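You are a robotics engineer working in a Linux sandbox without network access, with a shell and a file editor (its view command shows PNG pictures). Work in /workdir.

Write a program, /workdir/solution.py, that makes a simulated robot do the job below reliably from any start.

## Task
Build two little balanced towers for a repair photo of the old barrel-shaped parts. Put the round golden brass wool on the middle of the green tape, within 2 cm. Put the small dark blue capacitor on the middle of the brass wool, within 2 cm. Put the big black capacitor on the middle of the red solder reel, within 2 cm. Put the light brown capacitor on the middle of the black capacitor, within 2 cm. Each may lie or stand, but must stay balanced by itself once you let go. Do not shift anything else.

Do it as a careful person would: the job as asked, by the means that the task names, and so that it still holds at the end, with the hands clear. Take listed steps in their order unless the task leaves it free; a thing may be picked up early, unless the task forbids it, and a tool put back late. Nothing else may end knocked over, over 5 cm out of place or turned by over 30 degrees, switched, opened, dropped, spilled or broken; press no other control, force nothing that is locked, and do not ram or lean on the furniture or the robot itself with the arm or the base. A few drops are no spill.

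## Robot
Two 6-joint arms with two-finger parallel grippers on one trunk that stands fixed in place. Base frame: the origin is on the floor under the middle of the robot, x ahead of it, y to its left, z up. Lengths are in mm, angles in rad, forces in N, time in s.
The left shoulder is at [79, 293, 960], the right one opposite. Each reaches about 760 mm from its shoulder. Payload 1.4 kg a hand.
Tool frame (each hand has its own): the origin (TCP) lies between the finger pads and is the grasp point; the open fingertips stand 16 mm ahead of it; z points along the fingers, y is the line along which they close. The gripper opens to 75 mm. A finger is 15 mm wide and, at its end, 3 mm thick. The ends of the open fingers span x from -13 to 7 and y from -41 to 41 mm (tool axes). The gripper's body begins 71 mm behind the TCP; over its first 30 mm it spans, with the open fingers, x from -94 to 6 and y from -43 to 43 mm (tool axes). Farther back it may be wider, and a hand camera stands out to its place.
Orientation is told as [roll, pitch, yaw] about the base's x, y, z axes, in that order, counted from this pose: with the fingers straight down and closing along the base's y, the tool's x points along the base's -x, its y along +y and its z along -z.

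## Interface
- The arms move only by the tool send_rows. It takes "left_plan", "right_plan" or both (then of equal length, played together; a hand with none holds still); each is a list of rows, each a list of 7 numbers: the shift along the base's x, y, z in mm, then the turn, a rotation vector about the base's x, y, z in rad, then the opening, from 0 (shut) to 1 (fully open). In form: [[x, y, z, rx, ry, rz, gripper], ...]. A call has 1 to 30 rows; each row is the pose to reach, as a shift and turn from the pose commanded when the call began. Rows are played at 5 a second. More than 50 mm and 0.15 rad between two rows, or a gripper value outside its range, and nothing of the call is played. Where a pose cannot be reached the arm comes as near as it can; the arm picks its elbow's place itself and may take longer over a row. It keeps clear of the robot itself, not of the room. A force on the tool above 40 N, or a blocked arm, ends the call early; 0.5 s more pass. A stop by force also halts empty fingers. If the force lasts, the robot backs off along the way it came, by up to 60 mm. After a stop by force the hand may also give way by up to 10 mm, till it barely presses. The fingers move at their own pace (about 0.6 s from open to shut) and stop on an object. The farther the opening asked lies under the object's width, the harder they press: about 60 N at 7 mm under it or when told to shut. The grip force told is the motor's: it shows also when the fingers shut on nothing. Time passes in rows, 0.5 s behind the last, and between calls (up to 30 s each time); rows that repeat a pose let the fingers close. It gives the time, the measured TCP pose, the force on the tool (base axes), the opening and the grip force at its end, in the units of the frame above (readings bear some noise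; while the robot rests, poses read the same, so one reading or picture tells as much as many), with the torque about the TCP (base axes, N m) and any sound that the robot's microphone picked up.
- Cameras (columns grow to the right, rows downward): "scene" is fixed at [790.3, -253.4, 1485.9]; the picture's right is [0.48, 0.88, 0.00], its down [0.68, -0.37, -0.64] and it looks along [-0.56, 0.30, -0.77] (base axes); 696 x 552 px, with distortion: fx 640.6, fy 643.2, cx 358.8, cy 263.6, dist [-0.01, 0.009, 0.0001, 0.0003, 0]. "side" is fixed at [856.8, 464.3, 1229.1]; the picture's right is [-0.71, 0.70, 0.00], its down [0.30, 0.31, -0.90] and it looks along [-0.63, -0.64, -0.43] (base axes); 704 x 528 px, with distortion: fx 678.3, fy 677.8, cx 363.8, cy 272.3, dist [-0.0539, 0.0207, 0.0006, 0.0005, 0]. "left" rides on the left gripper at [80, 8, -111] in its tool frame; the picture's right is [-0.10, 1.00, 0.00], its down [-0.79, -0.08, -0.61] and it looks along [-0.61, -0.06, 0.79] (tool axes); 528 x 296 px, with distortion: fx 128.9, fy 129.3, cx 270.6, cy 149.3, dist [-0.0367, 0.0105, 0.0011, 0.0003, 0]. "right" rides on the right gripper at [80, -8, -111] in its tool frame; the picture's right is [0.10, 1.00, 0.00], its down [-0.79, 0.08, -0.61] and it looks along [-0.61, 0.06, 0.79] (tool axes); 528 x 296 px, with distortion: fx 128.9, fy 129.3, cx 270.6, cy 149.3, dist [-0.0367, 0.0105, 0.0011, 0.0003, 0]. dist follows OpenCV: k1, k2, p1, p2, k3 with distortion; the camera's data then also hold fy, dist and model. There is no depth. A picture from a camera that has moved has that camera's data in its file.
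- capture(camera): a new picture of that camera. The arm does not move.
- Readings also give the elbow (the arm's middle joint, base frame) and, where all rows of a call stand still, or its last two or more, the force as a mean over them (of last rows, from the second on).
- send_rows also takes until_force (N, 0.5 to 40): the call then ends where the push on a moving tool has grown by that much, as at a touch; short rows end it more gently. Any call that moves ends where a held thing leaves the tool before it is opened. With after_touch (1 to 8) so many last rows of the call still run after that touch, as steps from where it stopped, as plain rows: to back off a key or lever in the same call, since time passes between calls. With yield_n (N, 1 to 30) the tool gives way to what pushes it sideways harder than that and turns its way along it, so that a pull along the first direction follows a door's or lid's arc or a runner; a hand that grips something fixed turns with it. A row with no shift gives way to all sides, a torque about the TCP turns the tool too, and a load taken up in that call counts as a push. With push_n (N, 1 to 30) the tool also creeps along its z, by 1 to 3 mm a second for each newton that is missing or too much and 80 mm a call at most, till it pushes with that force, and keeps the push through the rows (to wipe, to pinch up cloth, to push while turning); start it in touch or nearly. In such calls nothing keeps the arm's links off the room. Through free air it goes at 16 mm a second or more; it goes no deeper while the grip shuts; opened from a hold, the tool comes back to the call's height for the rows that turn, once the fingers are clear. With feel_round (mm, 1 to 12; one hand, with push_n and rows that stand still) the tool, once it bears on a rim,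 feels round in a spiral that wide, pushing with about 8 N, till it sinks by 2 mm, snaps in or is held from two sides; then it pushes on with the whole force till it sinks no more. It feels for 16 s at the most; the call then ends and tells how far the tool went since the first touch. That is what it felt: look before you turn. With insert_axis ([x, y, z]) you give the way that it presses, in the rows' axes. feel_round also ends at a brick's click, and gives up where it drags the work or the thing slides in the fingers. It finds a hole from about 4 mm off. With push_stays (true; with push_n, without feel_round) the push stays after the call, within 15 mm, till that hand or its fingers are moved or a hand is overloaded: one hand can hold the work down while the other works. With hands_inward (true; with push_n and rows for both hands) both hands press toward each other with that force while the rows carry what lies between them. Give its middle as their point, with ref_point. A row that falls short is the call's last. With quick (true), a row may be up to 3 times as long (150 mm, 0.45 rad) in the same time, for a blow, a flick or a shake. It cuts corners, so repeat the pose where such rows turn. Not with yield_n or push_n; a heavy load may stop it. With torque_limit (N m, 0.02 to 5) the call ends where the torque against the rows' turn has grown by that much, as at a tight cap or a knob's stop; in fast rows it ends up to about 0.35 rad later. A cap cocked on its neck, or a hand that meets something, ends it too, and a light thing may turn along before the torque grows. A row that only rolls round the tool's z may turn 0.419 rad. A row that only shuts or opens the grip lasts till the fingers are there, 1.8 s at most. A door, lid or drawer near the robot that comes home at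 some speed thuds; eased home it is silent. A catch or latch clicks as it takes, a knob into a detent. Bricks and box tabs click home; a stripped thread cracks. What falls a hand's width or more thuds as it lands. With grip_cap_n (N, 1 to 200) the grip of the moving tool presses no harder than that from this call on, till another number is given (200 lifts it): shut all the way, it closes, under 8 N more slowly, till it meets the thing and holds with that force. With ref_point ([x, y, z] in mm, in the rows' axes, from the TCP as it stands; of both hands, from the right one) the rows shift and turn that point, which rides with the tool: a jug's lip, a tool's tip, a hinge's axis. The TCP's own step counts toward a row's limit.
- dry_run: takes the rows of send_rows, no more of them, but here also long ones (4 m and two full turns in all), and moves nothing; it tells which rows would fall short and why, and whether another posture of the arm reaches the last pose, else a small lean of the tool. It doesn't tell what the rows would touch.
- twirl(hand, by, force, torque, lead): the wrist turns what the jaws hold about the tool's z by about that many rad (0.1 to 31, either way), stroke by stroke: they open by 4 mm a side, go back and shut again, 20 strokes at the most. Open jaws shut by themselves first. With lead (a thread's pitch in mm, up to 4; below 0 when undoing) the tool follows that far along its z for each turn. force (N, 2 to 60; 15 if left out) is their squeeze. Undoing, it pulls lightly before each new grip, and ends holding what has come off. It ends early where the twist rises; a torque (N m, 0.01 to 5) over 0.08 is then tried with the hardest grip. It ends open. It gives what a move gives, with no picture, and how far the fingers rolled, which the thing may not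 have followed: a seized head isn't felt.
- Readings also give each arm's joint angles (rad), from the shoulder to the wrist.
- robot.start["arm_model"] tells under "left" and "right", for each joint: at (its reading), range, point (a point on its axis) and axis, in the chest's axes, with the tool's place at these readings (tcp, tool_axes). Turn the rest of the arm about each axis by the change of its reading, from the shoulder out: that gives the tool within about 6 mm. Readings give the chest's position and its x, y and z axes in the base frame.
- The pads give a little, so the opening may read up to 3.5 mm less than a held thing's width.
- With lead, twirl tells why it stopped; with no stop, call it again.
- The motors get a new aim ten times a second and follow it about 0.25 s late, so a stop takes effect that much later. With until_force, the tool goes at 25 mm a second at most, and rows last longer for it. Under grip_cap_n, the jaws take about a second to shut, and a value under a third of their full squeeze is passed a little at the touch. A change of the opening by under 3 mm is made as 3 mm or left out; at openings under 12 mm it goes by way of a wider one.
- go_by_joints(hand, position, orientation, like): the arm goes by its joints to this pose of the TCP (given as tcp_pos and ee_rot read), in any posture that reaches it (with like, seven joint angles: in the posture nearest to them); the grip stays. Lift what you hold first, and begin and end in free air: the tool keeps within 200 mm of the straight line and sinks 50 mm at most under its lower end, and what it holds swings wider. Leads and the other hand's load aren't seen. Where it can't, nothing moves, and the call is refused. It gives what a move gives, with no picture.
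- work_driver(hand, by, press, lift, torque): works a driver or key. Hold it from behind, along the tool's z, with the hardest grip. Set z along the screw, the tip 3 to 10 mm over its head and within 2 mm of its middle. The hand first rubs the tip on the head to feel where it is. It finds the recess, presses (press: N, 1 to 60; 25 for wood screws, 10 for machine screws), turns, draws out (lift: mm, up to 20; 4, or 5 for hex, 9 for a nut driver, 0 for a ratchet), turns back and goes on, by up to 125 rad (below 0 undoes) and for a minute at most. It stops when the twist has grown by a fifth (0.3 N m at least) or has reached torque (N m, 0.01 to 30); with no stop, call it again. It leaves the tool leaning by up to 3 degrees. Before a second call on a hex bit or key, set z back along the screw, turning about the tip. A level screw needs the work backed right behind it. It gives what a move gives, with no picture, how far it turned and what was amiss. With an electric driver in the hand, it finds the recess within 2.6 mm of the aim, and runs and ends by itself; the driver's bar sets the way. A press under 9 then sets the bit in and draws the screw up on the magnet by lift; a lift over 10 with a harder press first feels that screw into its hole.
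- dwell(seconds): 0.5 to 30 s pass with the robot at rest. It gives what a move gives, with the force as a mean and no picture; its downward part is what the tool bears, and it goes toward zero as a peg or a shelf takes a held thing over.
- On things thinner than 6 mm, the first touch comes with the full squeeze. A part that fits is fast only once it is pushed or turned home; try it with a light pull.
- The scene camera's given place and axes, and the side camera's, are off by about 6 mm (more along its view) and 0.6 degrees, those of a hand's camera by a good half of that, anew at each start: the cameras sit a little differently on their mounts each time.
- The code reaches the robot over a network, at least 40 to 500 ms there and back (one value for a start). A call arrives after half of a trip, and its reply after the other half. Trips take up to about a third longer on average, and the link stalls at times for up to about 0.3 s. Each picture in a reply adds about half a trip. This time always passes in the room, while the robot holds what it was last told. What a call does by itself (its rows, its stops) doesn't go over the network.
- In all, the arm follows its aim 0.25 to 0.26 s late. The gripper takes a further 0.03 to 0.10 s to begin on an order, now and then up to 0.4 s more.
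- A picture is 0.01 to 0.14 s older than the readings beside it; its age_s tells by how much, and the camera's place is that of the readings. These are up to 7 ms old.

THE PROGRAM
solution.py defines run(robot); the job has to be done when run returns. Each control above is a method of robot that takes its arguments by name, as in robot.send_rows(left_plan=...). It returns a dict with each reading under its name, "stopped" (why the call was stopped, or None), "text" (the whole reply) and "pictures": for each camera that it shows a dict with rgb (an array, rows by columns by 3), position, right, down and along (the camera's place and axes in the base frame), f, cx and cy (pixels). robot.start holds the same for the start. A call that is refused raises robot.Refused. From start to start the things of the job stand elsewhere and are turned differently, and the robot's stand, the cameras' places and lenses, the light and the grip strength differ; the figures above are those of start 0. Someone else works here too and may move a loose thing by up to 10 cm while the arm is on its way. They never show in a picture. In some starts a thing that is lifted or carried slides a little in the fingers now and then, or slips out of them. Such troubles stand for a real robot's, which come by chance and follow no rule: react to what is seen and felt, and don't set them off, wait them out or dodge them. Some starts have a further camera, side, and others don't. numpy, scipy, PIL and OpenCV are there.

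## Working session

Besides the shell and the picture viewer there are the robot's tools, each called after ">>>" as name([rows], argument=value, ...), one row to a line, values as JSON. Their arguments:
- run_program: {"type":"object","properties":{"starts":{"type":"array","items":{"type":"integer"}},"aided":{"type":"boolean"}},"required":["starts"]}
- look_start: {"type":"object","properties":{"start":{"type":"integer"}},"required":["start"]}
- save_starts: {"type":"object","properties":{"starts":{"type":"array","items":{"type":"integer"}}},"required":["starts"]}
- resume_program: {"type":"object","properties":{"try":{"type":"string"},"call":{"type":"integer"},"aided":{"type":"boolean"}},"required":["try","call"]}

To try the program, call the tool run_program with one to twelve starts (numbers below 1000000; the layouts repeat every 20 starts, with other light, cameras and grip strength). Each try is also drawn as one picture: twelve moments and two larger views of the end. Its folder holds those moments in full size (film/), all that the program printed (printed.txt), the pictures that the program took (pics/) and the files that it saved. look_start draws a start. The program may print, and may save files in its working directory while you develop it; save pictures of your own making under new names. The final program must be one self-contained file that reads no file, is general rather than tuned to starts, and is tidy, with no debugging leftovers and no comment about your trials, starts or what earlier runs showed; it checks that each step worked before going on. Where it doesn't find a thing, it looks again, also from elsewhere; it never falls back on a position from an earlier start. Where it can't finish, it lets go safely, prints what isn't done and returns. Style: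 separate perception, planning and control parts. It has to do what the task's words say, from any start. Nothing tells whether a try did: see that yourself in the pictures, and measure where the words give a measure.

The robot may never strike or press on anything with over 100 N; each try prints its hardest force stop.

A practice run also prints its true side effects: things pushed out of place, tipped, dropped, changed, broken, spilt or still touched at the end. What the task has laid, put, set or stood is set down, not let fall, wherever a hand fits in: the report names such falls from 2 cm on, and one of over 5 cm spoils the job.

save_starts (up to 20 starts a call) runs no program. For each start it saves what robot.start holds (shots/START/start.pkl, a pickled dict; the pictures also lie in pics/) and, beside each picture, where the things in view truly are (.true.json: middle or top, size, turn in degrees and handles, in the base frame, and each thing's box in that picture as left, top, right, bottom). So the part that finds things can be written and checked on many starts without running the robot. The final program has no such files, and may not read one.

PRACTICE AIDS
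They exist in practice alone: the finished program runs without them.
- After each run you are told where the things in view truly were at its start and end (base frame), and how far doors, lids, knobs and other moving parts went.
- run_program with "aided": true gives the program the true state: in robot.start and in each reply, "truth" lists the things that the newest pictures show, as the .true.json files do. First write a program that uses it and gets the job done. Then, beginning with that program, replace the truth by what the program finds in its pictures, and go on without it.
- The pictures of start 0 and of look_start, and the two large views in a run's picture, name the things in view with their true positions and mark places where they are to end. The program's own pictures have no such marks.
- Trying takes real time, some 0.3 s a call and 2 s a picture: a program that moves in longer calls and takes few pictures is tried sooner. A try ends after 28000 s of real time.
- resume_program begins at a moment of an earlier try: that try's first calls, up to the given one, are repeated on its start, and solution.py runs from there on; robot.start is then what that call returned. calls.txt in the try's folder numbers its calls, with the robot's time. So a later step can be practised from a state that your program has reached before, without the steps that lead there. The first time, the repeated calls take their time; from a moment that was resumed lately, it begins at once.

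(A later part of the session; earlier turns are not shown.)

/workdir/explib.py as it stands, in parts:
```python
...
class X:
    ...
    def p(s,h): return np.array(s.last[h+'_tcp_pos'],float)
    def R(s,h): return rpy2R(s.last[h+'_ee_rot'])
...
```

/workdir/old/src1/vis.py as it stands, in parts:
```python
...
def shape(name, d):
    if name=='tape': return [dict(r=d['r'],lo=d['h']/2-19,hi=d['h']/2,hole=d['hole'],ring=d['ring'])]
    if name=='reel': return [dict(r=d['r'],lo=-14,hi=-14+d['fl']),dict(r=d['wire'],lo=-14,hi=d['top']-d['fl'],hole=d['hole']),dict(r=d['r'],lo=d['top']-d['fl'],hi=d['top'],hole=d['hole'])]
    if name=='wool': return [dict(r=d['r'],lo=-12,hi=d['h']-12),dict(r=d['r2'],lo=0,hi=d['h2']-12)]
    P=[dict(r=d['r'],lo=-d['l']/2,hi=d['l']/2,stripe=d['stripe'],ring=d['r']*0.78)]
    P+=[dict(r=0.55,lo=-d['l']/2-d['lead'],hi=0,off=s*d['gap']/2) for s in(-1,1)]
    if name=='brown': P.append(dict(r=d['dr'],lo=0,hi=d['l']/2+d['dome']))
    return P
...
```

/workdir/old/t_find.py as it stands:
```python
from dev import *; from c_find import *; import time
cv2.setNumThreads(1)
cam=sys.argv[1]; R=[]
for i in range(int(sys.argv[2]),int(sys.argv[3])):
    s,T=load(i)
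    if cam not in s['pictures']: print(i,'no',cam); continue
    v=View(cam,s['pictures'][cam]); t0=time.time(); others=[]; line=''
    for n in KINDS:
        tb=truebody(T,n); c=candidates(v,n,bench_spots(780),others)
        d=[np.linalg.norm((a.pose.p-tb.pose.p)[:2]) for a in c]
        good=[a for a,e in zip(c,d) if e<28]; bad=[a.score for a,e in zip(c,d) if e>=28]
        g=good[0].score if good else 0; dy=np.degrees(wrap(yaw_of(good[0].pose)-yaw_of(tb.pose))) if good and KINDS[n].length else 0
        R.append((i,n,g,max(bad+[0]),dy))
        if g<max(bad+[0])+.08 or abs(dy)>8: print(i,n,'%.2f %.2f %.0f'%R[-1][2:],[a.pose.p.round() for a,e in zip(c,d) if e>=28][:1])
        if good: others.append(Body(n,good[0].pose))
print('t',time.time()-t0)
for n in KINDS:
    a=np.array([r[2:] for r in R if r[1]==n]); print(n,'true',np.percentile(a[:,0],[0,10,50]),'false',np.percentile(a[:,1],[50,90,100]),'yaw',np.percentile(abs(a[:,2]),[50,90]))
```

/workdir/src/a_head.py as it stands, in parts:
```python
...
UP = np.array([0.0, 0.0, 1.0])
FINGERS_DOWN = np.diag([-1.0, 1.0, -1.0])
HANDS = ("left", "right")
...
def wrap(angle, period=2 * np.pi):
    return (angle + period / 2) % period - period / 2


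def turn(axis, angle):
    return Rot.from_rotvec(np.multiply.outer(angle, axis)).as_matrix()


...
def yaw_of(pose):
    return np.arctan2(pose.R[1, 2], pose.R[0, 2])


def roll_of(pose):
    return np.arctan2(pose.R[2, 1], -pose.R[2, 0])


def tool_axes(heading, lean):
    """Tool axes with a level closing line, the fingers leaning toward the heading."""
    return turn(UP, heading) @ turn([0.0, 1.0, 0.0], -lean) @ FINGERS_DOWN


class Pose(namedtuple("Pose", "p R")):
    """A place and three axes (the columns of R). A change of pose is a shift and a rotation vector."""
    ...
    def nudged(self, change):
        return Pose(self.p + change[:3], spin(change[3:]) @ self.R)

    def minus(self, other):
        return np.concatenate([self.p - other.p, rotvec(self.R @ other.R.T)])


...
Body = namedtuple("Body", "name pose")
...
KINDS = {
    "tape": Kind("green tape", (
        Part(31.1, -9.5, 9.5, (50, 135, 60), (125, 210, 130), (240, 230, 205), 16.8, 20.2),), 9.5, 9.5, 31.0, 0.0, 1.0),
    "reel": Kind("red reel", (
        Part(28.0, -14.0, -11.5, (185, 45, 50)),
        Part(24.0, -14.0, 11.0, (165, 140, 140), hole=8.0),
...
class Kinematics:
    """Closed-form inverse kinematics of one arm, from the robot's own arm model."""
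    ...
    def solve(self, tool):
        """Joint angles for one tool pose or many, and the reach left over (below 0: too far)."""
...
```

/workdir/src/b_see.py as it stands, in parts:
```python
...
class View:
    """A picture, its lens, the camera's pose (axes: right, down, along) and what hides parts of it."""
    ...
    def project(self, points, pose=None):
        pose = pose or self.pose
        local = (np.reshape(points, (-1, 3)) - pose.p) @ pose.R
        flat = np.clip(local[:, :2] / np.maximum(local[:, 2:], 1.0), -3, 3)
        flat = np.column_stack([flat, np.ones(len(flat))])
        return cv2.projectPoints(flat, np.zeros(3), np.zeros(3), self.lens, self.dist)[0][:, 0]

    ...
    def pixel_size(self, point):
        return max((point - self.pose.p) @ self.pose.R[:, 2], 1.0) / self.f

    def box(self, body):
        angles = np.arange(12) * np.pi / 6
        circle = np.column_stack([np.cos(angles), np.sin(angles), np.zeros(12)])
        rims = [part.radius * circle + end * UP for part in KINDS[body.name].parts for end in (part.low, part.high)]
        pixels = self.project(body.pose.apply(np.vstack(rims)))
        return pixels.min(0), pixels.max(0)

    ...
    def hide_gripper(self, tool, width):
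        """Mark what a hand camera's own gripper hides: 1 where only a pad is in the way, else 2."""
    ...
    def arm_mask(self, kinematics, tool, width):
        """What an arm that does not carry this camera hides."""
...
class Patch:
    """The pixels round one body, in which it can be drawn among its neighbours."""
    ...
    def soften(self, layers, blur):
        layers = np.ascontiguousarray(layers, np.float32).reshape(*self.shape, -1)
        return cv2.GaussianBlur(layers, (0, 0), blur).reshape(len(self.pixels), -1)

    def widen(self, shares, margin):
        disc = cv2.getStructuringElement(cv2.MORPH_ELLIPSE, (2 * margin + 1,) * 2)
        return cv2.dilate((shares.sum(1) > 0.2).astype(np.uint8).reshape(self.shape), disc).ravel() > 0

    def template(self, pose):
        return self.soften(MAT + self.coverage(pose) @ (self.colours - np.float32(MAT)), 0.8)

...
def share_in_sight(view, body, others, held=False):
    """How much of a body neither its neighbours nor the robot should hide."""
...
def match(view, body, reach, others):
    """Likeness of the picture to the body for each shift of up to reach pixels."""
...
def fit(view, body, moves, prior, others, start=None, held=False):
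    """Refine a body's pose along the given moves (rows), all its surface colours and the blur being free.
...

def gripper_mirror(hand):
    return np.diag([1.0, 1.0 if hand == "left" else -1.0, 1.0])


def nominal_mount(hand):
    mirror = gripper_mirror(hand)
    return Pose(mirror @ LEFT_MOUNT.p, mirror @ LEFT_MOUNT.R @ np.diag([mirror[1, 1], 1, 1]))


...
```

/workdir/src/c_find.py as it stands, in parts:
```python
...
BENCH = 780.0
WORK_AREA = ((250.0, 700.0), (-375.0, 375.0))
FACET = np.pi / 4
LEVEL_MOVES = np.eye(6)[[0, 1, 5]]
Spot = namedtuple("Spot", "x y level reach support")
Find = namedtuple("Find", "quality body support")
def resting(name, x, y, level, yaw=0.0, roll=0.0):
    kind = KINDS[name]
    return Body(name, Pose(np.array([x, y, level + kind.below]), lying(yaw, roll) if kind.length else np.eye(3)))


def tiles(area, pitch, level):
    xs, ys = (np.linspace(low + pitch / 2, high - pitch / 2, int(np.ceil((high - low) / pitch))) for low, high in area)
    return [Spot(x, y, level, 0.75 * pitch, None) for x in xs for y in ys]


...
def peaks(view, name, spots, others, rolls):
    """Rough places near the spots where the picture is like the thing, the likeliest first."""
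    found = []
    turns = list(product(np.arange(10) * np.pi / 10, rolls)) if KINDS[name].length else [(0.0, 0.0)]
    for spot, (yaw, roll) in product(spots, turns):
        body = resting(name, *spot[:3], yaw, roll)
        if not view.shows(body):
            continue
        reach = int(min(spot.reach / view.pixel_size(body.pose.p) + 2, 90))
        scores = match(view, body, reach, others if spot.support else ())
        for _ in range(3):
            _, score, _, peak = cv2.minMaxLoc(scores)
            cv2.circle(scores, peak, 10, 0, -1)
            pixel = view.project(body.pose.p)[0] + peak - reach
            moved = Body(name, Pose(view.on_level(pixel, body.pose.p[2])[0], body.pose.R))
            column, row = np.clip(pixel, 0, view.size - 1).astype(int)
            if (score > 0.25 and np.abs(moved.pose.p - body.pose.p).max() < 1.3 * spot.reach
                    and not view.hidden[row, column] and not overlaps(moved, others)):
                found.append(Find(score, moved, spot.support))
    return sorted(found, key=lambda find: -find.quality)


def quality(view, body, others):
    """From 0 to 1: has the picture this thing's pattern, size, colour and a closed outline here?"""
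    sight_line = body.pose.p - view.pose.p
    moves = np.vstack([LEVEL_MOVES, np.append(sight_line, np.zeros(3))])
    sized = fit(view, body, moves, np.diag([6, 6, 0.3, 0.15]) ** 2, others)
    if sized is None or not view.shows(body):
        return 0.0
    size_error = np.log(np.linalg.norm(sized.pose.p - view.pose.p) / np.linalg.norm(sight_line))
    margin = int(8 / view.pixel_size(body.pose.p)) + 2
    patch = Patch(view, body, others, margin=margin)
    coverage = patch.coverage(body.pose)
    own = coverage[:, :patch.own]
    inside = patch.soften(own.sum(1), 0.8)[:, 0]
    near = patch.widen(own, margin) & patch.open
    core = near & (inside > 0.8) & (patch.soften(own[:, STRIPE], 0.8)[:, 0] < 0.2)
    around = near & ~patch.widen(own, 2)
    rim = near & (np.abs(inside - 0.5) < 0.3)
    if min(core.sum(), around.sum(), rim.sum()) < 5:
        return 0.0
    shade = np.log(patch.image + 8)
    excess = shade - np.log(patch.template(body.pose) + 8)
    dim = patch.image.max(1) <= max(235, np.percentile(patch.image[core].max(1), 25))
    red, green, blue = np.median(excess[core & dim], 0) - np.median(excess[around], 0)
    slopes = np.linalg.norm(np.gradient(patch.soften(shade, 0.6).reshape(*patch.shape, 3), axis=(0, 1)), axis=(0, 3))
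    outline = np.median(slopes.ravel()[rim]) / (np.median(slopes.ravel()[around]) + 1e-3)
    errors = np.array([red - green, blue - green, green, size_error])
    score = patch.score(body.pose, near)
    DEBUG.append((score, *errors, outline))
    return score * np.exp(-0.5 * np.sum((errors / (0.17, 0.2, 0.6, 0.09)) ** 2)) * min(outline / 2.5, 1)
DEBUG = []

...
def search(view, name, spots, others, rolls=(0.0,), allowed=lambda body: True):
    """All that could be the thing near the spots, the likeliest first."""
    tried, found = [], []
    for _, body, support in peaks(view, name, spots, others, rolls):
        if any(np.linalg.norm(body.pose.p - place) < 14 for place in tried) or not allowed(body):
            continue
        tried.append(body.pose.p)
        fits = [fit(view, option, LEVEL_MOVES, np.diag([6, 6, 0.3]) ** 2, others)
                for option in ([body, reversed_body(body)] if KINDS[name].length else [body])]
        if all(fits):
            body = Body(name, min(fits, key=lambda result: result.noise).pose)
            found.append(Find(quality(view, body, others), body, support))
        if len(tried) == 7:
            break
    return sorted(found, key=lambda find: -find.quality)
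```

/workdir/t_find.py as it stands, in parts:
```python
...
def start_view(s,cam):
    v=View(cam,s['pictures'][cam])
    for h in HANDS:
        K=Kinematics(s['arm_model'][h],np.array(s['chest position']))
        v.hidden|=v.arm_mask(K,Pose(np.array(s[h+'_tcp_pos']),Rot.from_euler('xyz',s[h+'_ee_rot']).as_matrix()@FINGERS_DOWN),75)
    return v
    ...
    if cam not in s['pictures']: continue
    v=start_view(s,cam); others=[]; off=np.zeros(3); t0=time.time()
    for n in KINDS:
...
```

```bash
cd /workdir; cat > src/d_world.py <<'EOF'
from c_find import *
# ======================================================================================
# Perception: keeping track of hands and things
# ======================================================================================

HAND_ERROR = np.repeat([5.0, 0.05], 3)
HAND_PLAY = np.repeat([0.4, 0.003], 3)
CAMERA_ERROR = np.array([4.0, 4.0, 7.0, 0.008, 0.008, 0.008])
GRIP_ERROR = np.array([1.5, 0.5, 1.5, 0.03, 0.04, 0.02])
SLIDE = np.array([1.0, 0.05, 1.0, 0.005, 0.05, 0.005])
LEAST_SCORE, LEAST_QUALITY = 0.45, 0.3
Sighting = namedtuple("Sighting", "body fit rows noise")


class World:
    """Poses of the bench, cameras, hands and things, with one joint covariance (a Kalman filter).

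    The pose of a held thing is kept in the tool frame of the hand that holds it.
    """

    NAMES = ("bench", "scene", "side", *HANDS, *KINDS)

    def __init__(self, start):
        chest = np.array(start["chest position"])
        self.kinematics = {hand: Kinematics(start["arm_model"][hand], chest) for hand in HANDS}
        self.mounts = {hand: nominal_mount(hand) for hand in HANDS}
        self.covariance = np.zeros((6 * len(self.NAMES),) * 2)
        self.poses, self.readings, self.widths = {}, {}, {}
        self.supports, self.doubted = {}, set()
        self.held = self.holder = self.upright = self.clutter = None
        self.reset("bench", Pose(BENCH * UP, np.eye(3)), [0, 0, 8, 0, 0, 0])
        for hand in HANDS:
            self.follow(hand, start)

    def block(self, name):
        first = 6 * self.NAMES.index(name)
        return slice(first, first + 6)

    def reset(self, name, pose, spread, axes=np.eye(3)):
        part, root = self.block(name), block_diag(axes, axes) * spread
        self.poses[name] = pose
        self.covariance[part] = self.covariance[:, part] = 0
        self.covariance[part, part] = root @ root.T

    def loosen(self, name, spread):
        self.covariance[self.block(name), self.block(name)] += np.diag(np.square(spread))

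    def surprise(self, rows, innovation, noise):
        return innovation @ np.linalg.solve(rows @ self.covariance @ rows.T + noise, innovation)

    def update(self, rows, innovation, noise):
        total = rows @ self.covariance @ rows.T + noise * max(1.0, self.surprise(rows, innovation, noise) / 8)
        gain = np.linalg.solve(total, rows @ self.covariance).T
        self.covariance -= gain @ total @ gain.T
        for name, change in zip(self.NAMES, (gain @ innovation).reshape(-1, 6)):
            if name in self.poses:
                self.poses[name] = self.poses[name].nudged(change)

    def follow(self, hand, reply):
        """Move a hand as its readings tell. What was learnt of their error fades with the way gone."""
        axes = Rot.from_euler("xyz", reply[f"{hand}_ee_rot"]).as_matrix() @ FINGERS_DOWN
        reading, part = Pose(np.array(reply[f"{hand}_tcp_pos"], float), axes), self.block(hand)
        if hand in self.readings:
            way, angle = np.linalg.norm(reading.minus(self.readings[hand]).reshape(2, 3), axis=1)
            kept = np.exp(-0.5 * np.repeat([way / 300 + angle / 2, way / 700 + angle / 2.2], 3) ** 2)
            self.poses[hand] = reading.nudged(kept * self.poses[hand].minus(self.readings[hand]))
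            self.covariance[part] *= kept[:, None]
            self.covariance[:, part] *= kept
            self.loosen(hand, np.hypot(np.sqrt(1 - kept ** 2) * HAND_ERROR, HAND_PLAY))
        else:
            self.reset(hand, reading, HAND_ERROR)
        self.readings[hand], self.widths[hand] = reading, reply[f"{hand}_gripper_width"]

    # ---- where things are

    def knows(self, name):
        return name in self.supports and name not in self.doubted

    def body(self, name):
        return Body(name, self.poses[self.holder] @ self.poses[name] if name == self.held else self.poses[name])

    def bodies(self, *left_out):
        return [self.body(name) for name in KINDS if (self.knows(name) or name == self.held) and name not in left_out]

    def tower(self, name):
        """A thing and all that lies under it."""
        return [name, *self.tower(self.supports.get(name))] if name else []

    def level(self, support):
        """Height of a thing's top, or of the bench."""
        return self.poses["bench"].p[2] + sum(KINDS[name].below + KINDS[name].above for name in self.tower(support))

    def rest(self, body, support, spread):
        """Take a body to lie level on a support (None: the bench); a capacitor lies on one of eight flats."""
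        name, pose = body
        roll = FACET * np.round(roll_of(pose) / FACET)
        pose = resting(name, *pose.p[:2], self.level(support), yaw_of(pose), roll).pose
        self.reset(name, pose, [spread, spread, 100, 0.008, 0.008, spread / 25])
        self.supports[name] = support
        rows = np.zeros((1, len(self.covariance)))
        rows[0, [self.block(name).start + 2, self.block("bench").start + 2]] = 1, -1
        self.update(rows, np.zeros(1), np.array([[0.3 ** 2]]))

    def take(self, hand, name):
        """The jaws have shut on a thing, which centres and squares it."""
        tool, pose = self.poses[hand], self.poses[name]
        heading, lean, _ = tool_angles(tool.R)
        askew = wrap(yaw_of(pose) - heading, np.pi / 2) if KINDS[name].length else 0.0
        axes = tool_axes(heading, lean).T @ turn(UP, -askew) @ pose.R
        self.held, self.holder, self.upright = name, hand, UP @ pose.R
        self.reset(name, Pose((pose.p - tool.p) @ tool.R * [1, 0, 1], axes), GRIP_ERROR)
        del self.supports[name]

    def level_lean(self):
        """The lean of the tool at which the held thing is level."""
        x, _, z = self.poses[self.held].R @ self.upright
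        return np.arctan2(-x, -z)

    def let_go(self, support):
        """The held thing has left the hand. It counts as lying on the support once it is seen there."""
        body, self.held = self.body(self.held), None
        self.rest(body, support, 3.0)
        self.doubted.add(body.name)

    # ---- what pictures tell

    def camera(self, name):
        return self.poses[name] @ self.mounts[name] if name in HANDS else self.poses[name]

    def view(self, camera, picture):
        view = View(camera, picture)
        if camera not in self.poses:
            self.reset(camera, view.pose, CAMERA_ERROR, view.pose.R)
        view.pose = self.camera(camera)
        for hand in HANDS:
            if hand == camera:
                view.hide_gripper(self.poses[hand], self.widths[hand])
            else:
                view.hidden |= view.arm_mask(self.kinematics[hand], self.poses[hand], self.widths[hand])
        return view

    def sight(self, view, name):
        """Fit a thing in a picture, within the doubt about it and about the camera."""
        body, kind, others = self.body(name), KINDS[name], self.bodies(name)
        rows = np.zeros((6, len(self.covariance)))
        if name == self.held:
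            rows[:, self.block(name)] = np.kron(np.eye(2), self.poses[self.holder].R)
        else:
            rows[:, self.block(name)], rows[:, self.block(view.camera)] = np.eye(6), -np.eye(6)
            rows[:3, self.block(view.camera)][:, 3:] = np.cross(np.eye(3), body.pose.p - self.poses[view.camera].p)
        distance, pixel = np.linalg.norm(body.pose.p - view.pose.p), view.pixel_size(body.pose.p)
        along = (body.pose.p - view.pose.p) / distance
        across = np.cross(view.pose.R[:, 1], along)
        across /= np.linalg.norm(across)
        moves = block_diag([across, np.cross(along, across), along], body.pose.R.T)[:6 if kind.length else 5]
        rows = moves @ rows
        floor = np.diag(kind.roughness * np.array([0.18 * pixel] * 2 + [0.012 * distance] + [0.025] * 3)[:len(moves)])
        prior = rows @ self.covariance @ rows.T + (floor / kind.roughness) ** 2
        to_pixels = (view.project(body.pose.p + moves[:2, :3]) - view.project(body.pose.p)).T
        spread = to_pixels @ prior[:2, :2] @ to_pixels.T
        reach, start = int(min(3.2 * np.sqrt(np.linalg.eigvalsh(spread)[1]), 60)), None
        if reach > 3:
            shifts = np.mgrid[-reach:reach + 1, -reach:reach + 1].reshape(2, -1)[::-1].T
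            scores = match(view, body, reach, others).ravel() - 0.015 * (shifts @ np.linalg.inv(spread) * shifts).sum(1)
            start = prior[:, :2] @ np.linalg.solve(to_pixels @ prior[:2, :2], shifts[scores.argmax()])
        result = fit(view, body, moves, prior, others, start, name == self.held)
        if result is None:
            return None
        sighting = Sighting(Body(name, result.pose), result, rows, result.covariance + floor ** 2)
        surprise = self.surprise(rows, result.amounts, sighting.noise)
        TRACE(self, view, name, result, surprise)
        return sighting if result.score > LEAST_SCORE and surprise < 30 else None

    def second_thoughts(self, view, name, first):
        """Allow that a thing was shifted, rolled or taken the wrong way round; gives the best sighting."""
        before, pose = (dict(self.poses), self.covariance.copy()), self.poses[name]
        options = [(first, before, 0.8)] if first else []
        turns = [turn(UP, FACET * count) for count in (0, -1, 1)] + [turn([1, 0, 0], np.pi)]
        for change in turns[:4 if KINDS[name].length else 1]:
            self.poses, self.covariance = dict(before[0]), before[1].copy()
            if name == self.held:
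                self.poses[name] = Pose(pose.p, pose.R @ change)
                self.loosen(name, 5 * SLIDE)
            else:
                self.rest(Body(name, Pose(pose.p, pose.R @ change)), self.supports[name], 6.0)
            sighting = self.sight(view, name)
            if sighting and sighting.fit.score > LEAST_SCORE + 0.1:
                options.append((sighting, (self.poses, self.covariance), 0.9 if change is turns[0] else 1.0))
        best, (self.poses, self.covariance) = None, before
        if options:
            misfits = compare(view, [option[0].body for option in options], self.bodies(name), name == self.held)
            best, (self.poses, self.covariance), _ = options[np.argmin(misfits * [option[2] for option in options])]
        if name == self.held:
            self.upright = self.upright @ pose.R.T @ self.poses[name].R
        return best

    def observe(self, view, wanted=(), thorough=()):
        """Take in a picture. Gives the things seen; a wanted one that should show and does not is doubted."""
        seen = set()
        for name in KINDS:
            if name not in self.supports and (name != self.held or view.camera != self.holder):
                continue
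            view.pose, body = self.camera(view.camera), self.body(name)
            if (view.pixel_size(body.pose.p) > KINDS[name].radius / 3.5
                    or share_in_sight(view, body, self.bodies(name), name == self.held) < 0.35):
                continue
            sighting = self.sight(view, name)
            if name in thorough or (name in wanted and not sighting):
                sighting = self.second_thoughts(view, name, sighting)
            if sighting:
                self.update(sighting.rows, sighting.fit.amounts, sighting.noise)
                self.doubted.discard(name)
                seen.add(name)
            elif name in wanted and name != self.held:
                self.doubted.add(name)
        view.pose = self.camera(view.camera)
        return seen

    def recover(self, view, name):
        """Search a picture for a thing whose place is not known."""
        others, last = self.bodies(name), self.poses.get(name)
        spots = tiles(WORK_AREA, 50 if view.camera in HANDS else 125, self.level(None))
        spots = [spot for spot in spots if view.pixel_size(np.array(spot[:3])) < KINDS[name].radius / 4]
        spots += [Spot(*other.pose.p[:2], self.level(other.name), KINDS[other.name].radius, other.name)
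                  for other in others if other.name != self.held and name not in self.tower(other.name)
                  and KINDS[other.name].radius > KINDS[name].radius and last]
        finds = search(view, name, spots, others, FACET * np.array([0, -1, 1] if last else [0]), self.uncluttered)
        finds = [find for find in finds if find.quality > LEAST_QUALITY]
        if not finds:
            return False
        near = [np.exp(-np.sum((find.body.pose.p - last.p) ** 2) / 150 ** 2) if last else 1 for find in finds]
        best = finds[np.argmax([find.quality * (1 + share) for find, share in zip(finds, near)])]
        self.rest(best.body, best.support, 30.0)
        sighting = self.sight(view, name)
        if sighting:
            self.update(sighting.rows, sighting.fit.amounts, sighting.noise)
            self.doubted.discard(name)
        else:
            self.doubted.add(name)
        view.pose = self.camera(view.camera)
        return self.knows(name)

    def map_clutter(self, view):
        """Note what else stands out from the mat in a fixed camera's picture."""
        mat = cv2.medianBlur(view.rgb.astype(np.uint8), 61)
        odd = np.log((cv2.GaussianBlur(view.rgb, (0, 0), 1) + 8) / (mat + 8.0)).max(2) > 0.45
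        for body in self.bodies():
            low, high = np.maximum(np.array(view.box(body)) + [[-3], [4]], 0).astype(int)
            odd[low[1]:high[1], low[0]:high[0]] = False
        self.clutter = view, odd & (view.hidden == 0)

    def uncluttered(self, body, margin=0.0):
        if self.clutter is None:
            return True
        view, odd = self.clutter
        pose, grow = self.poses[view.camera], margin / view.pixel_size(body.pose.p)
        view.pose = pose
        low, high = np.maximum(np.array(view.box(body)) + [[-grow], [grow + 1]], 0).astype(int)
        window = odd[low[1]:high[1], low[0]:high[0]]
        return window.sum() * view.pixel_size(body.pose.p) ** 2 < 60
def TRACE(*a): pass
EOF
python3 - <<'EOF'
s=open('/workdir/src/a_head.py').read()
s=s.replace('''def tool_axes(heading, lean):
    """Tool axes with a level closing line, the fingers leaning toward the heading."""
    return turn(UP, heading) @ turn([0.0, 1.0, 0.0], -lean) @ FINGERS_DOWN
''','''def tool_axes(heading, lean, bank=0.0):
    """Tool axes with the fingers leaning toward the heading; at bank 0 the closing line is level."""
    angles = np.stack(np.broadcast_arrays(heading, bank, np.negative(lean)), -1)
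    return Rot.from_euler("ZXY", angles).as_matrix() @ FINGERS_DOWN


def tool_angles(axes):
    heading, bank, pitch = Rot.from_matrix(axes @ FINGERS_DOWN).as_euler("ZXY")
    return np.array([heading, -pitch, bank])
''')
open('/workdir/src/a_head.py','w').write(s)
EOF
cat /tmp/bash_jobs.1000/7906e6913730/stdout
```

```text
(no output)
```

```bash
cat /tmp/bash_jobs.1000/7906e6913730/stdout /tmp/bash_jobs.1000/7906e6913730/stderr
```

```text
21.370060682296753
31.10455322265625
tape 60 true [0.   0.01 0.03 0.03 0.04 0.05] false [0.13 0.11 0.08 0.02 0.01 0.01] flipped 0
    [[0.85, 0.9, 0.94], [0.01, 0.15, 0.42], [-0.02, 0.1, 0.43], [-0.79, -0.12, 0.14], [-0.03, -0.01, 0.02], [3.4, 6.67, 10.38]]
      True 14 [505. -52. 790.] [ 0.87  0.42  0.43 -0.06 -0.    7.95]
      False 48 [ 660. -251.  790.] [ 0.38 -0.03  0.18 -0.17  0.03  1.44]
      False 29 [ 676. -216.  790.] [ 0.38  0.01  0.22 -0.25 -0.04  1.5 ]
reel 83 true [0. 0. 0. 0. 0. 0.] false [0.12 0.12 0.11 0.1  0.08 0.04] flipped 0
    [[0.37, 0.73, 0.88], [-0.77, -0.04, 0.23], [-0.0, 0.04, 0.08], [-0.76, -0.27, 0.43], [-0.04, 0.0, 0.15], [0.88, 6.81, 11.8]]
      True 32 [492.  40. 794.] [ 0.45 -0.77  0.01 -0.25  0.08  1.78]
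      False 48 [634. 430. 794.] [ 0.5  -0.16  0.04 -0.07  0.09  1.61]
      False 48 [644. 197. 794.] [ 0.3  -0.2  -0.01 -0.15  0.03  2.12]
wool 61 true [0.23 0.23 0.24 0.25 0.25 0.26] false [0.03 0.03 0.02 0.02 0.01 0.01] flipped 0
    [[0.55, 0.64, 0.75], [-0.08, -0.05, 0.02], [0.06, 0.17, 0.24], [-0.5, -0.24, 0.18], [-0.03, 0.03, 0.08], [2.37, 3.55, 5.33]]
      True 54 [454.  74. 792.] [ 0.61 -0.06  0.22 -0.3   0.06  4.86]
      False 29 [734.  30. 792.] [ 0.57  0.07  0.34 -0.31  0.13  1.75]
      False 31 [727.  99. 792.] [ 0.58  0.09  0.29 -0.34  0.15  1.65]
brown 60 true [0.29 0.3  0.36 0.39 0.44 0.46] false [0.64 0.37 0.35 0.34 0.31 0.29] flipped 3
    [[0.62, 0.87, 0.96], [-0.06, 0.02, 0.08], [-0.03, 0.05, 0.16], [-0.77, -0.29, 0.17], [-0.03, 0.0, 0.03], [4.97, 9.24, 12.85]]
      True 40 [509. 104. 789.] [ 0.89  0.07  0.16 -0.71  0.01  9.28]
      False 25 [394. 185. 789.] [ 0.78 -0.01  0.01 -0.34  0.02  3.1 ]
      False 28 [726. -30. 789.] [ 0.79  0.07  0.02 -0.56  0.06  4.14]
black 64 true [0.45 0.45 0.52 0.55 0.57 0.57] false [0.65 0.63 0.61 0.58 0.53 0.53] flipped 11
    [[0.71, 0.87, 0.96], [0.02, 0.06, 0.17], [-0.03, 0.05, 0.12], [-0.5, -0.12, 0.17], [-0.03, 0.0, 0.03], [2.18, 4.06, 8.71]]
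      True 29 [478. 153. 791.] [ 0.8   0.08  0.1  -0.5   0.    8.23]
      False 28 [ 230. -165.  791.] [0.79 0.01 0.01 0.03 0.01 2.06]
      False 18 [607.  72. 791.] [ 0.66  0.02  0.01  0.05 -0.02  3.5 ]
blue 60 true [0.27 0.42 0.44 0.48 0.5  0.51] false [0.23 0.22 0.17 0.15 0.15 0.14] flipped 3
    [[0.71, 0.88, 0.96], [0.0, 0.04, 0.13], [-0.28, -0.1, 0.01], [-0.61, -0.19, 0.52], [-0.04, -0.0, 0.06], [2.08, 4.44, 10.45]]
      True 59 [362. -41. 788.] [ 0.76  0.   -0.28 -0.19 -0.02  8.04]
      False 29 [718. 285. 788.] [ 0.42 -0.07 -0.07 -0.46 -0.05  2.93]
      False 31 [627. 241. 788.] [ 0.39  0.07 -0.17 -0.05  0.02  2.32]
```

```bash
cd /workdir; python3 - <<'EOF'
s=open('src/c_find.py').read()
s=s.replace('''    excess = shade - np.log(patch.template(body.pose) + 8)
''','')
s=s.replace("np.median(excess[core & dim], 0) - np.median(excess[around], 0)","np.median(shade[core & dim] - np.median(shade[mat], 0), 0)")
s=s.replace('''    around = near & ~patch.widen(own, 2)
''','''    around = near & ~patch.widen(own, 2)
    mat = around & ~patch.widen(coverage, 2)
''')
a=s.index("    shade = np.log(patch.image + 8)"); b=s.index("DEBUG = []")
s=s[:a]+'''    shade, (tint, leeway, sharpness) = np.log(patch.image + 8), LOOKS[body.name]
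    errors = [size_error / 0.09]
    if mat.sum() > 20:
        dim = patch.image.max(1) <= max(235, np.percentile(patch.image[core].max(1), 25))
        red, green, blue = (shade[core & dim] - np.median(shade[mat], 0)).T
        errors += list((np.median([red - green, blue - green, green], axis=1) - tint) / (leeway, leeway, 0.55))
    slopes = np.linalg.norm(np.gradient(patch.soften(shade, 0.6).reshape(*patch.shape, 3), axis=(0, 1)), axis=(0, 3))
    outline = np.median(slopes.ravel()[rim]) / (np.median(slopes.ravel()[around]) + 1e-3)
    score = patch.score(body.pose, near)
    DEBUG.append((score, *(errors + [0] * 3)[:4], outline))
    return score * np.exp(-0.5 * np.sum(np.square(errors))) * min(outline / sharpness, 1)
'''+s[b:]
s=s.replace('''Spot = namedtuple''','''# Against the mat, as logarithms: red over green, blue over green, brightness. Then the leeway of
# the first two, and how many times steeper than the mat's grain the outline is.
LOOKS = {"tape": ((-0.35, -0.35, 0.8), 0.45, 3.0), "reel": ((0.45, 0.0, 0.4), 0.8, 3.0),
         "wool": ((0.17, -0.42, 0.15), 0.18, 2.5), "brown": ((0.1, -0.27, 0.65), 0.16, 5.5),
         "black": ((0.02, -0.03, -0.2), 0.13, 2.5), "blue": ((-0.02, 0.16, -0.2), 0.17, 2.5)}
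Spot = namedtuple''',1)
s=s.replace('''        if len(tried) == 7:''','''        if len(tried) == 7 or any(find.quality > ENOUGH for find in found):''').replace("DEBUG = []","DEBUG = []; ENOUGH = 0.72")
s=s.replace("WORK_AREA = ((250.0, 700.0)","WORK_AREA = ((280.0, 680.0)")
s=s.replace("np.abs(moved.pose.p - body.pose.p).max() < 1.3 * spot.reach","np.abs(moved.pose.p - body.pose.p).max() < spot.reach")
s=s.replace("Spot(x, y, level, 0.75 * pitch, None)","Spot(x, y, level, 0.7 * pitch, None)")
open('src/c_find.py','w').write(s)
s=open('src/b_see.py').read()
s=s.replace('''def gripper_mirror''','''def compare(view, bodies, others, held):
    """What each of several poses of one body leaves unexplained in the same pixels."""
    patch = Patch(view, bodies[0], others, held, margin=int(14 / view.pixel_size(bodies[0].pose.p)) + 3)
    coverages = [patch.coverage(body.pose) for body in bodies]
    region = patch.widen(sum(coverages)[:, :patch.own], 2) & patch.open
    misfits = []
    for coverage in coverages:
        cover = patch.soften(coverage, 0.8)
        ground = (1 - cover.sum(1, keepdims=True)) * (patch.pixels - patch.pixels.mean(0)) / 20
        basis = np.column_stack([cover, ground, np.ones(len(cover))])[region]
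        colours = np.linalg.solve(basis.T @ basis + 0.2 * np.eye(basis.shape[1]), basis.T @ patch.image[region])
        misfits.append(np.sum((patch.image[region] - basis @ colours) ** 2))
    return np.array(misfits)


def gripper_mirror''',1)
open('src/b_see.py','w').write(s)
EOF
sed -i 's/v=start_view(s,cam); others/c_find.ENOUGH=2; v=start_view(s,cam); others/' t_find.py
export OMP_NUM_THREADS=1; nohup sh -c "python3 t_find.py scene 0 30 > o1.txt 2>&1 &  python3 t_find.py scene 30 60 > o2.txt 2>&1; wait" >/dev/null 2>&1 &
echo started
```

```text
started
```

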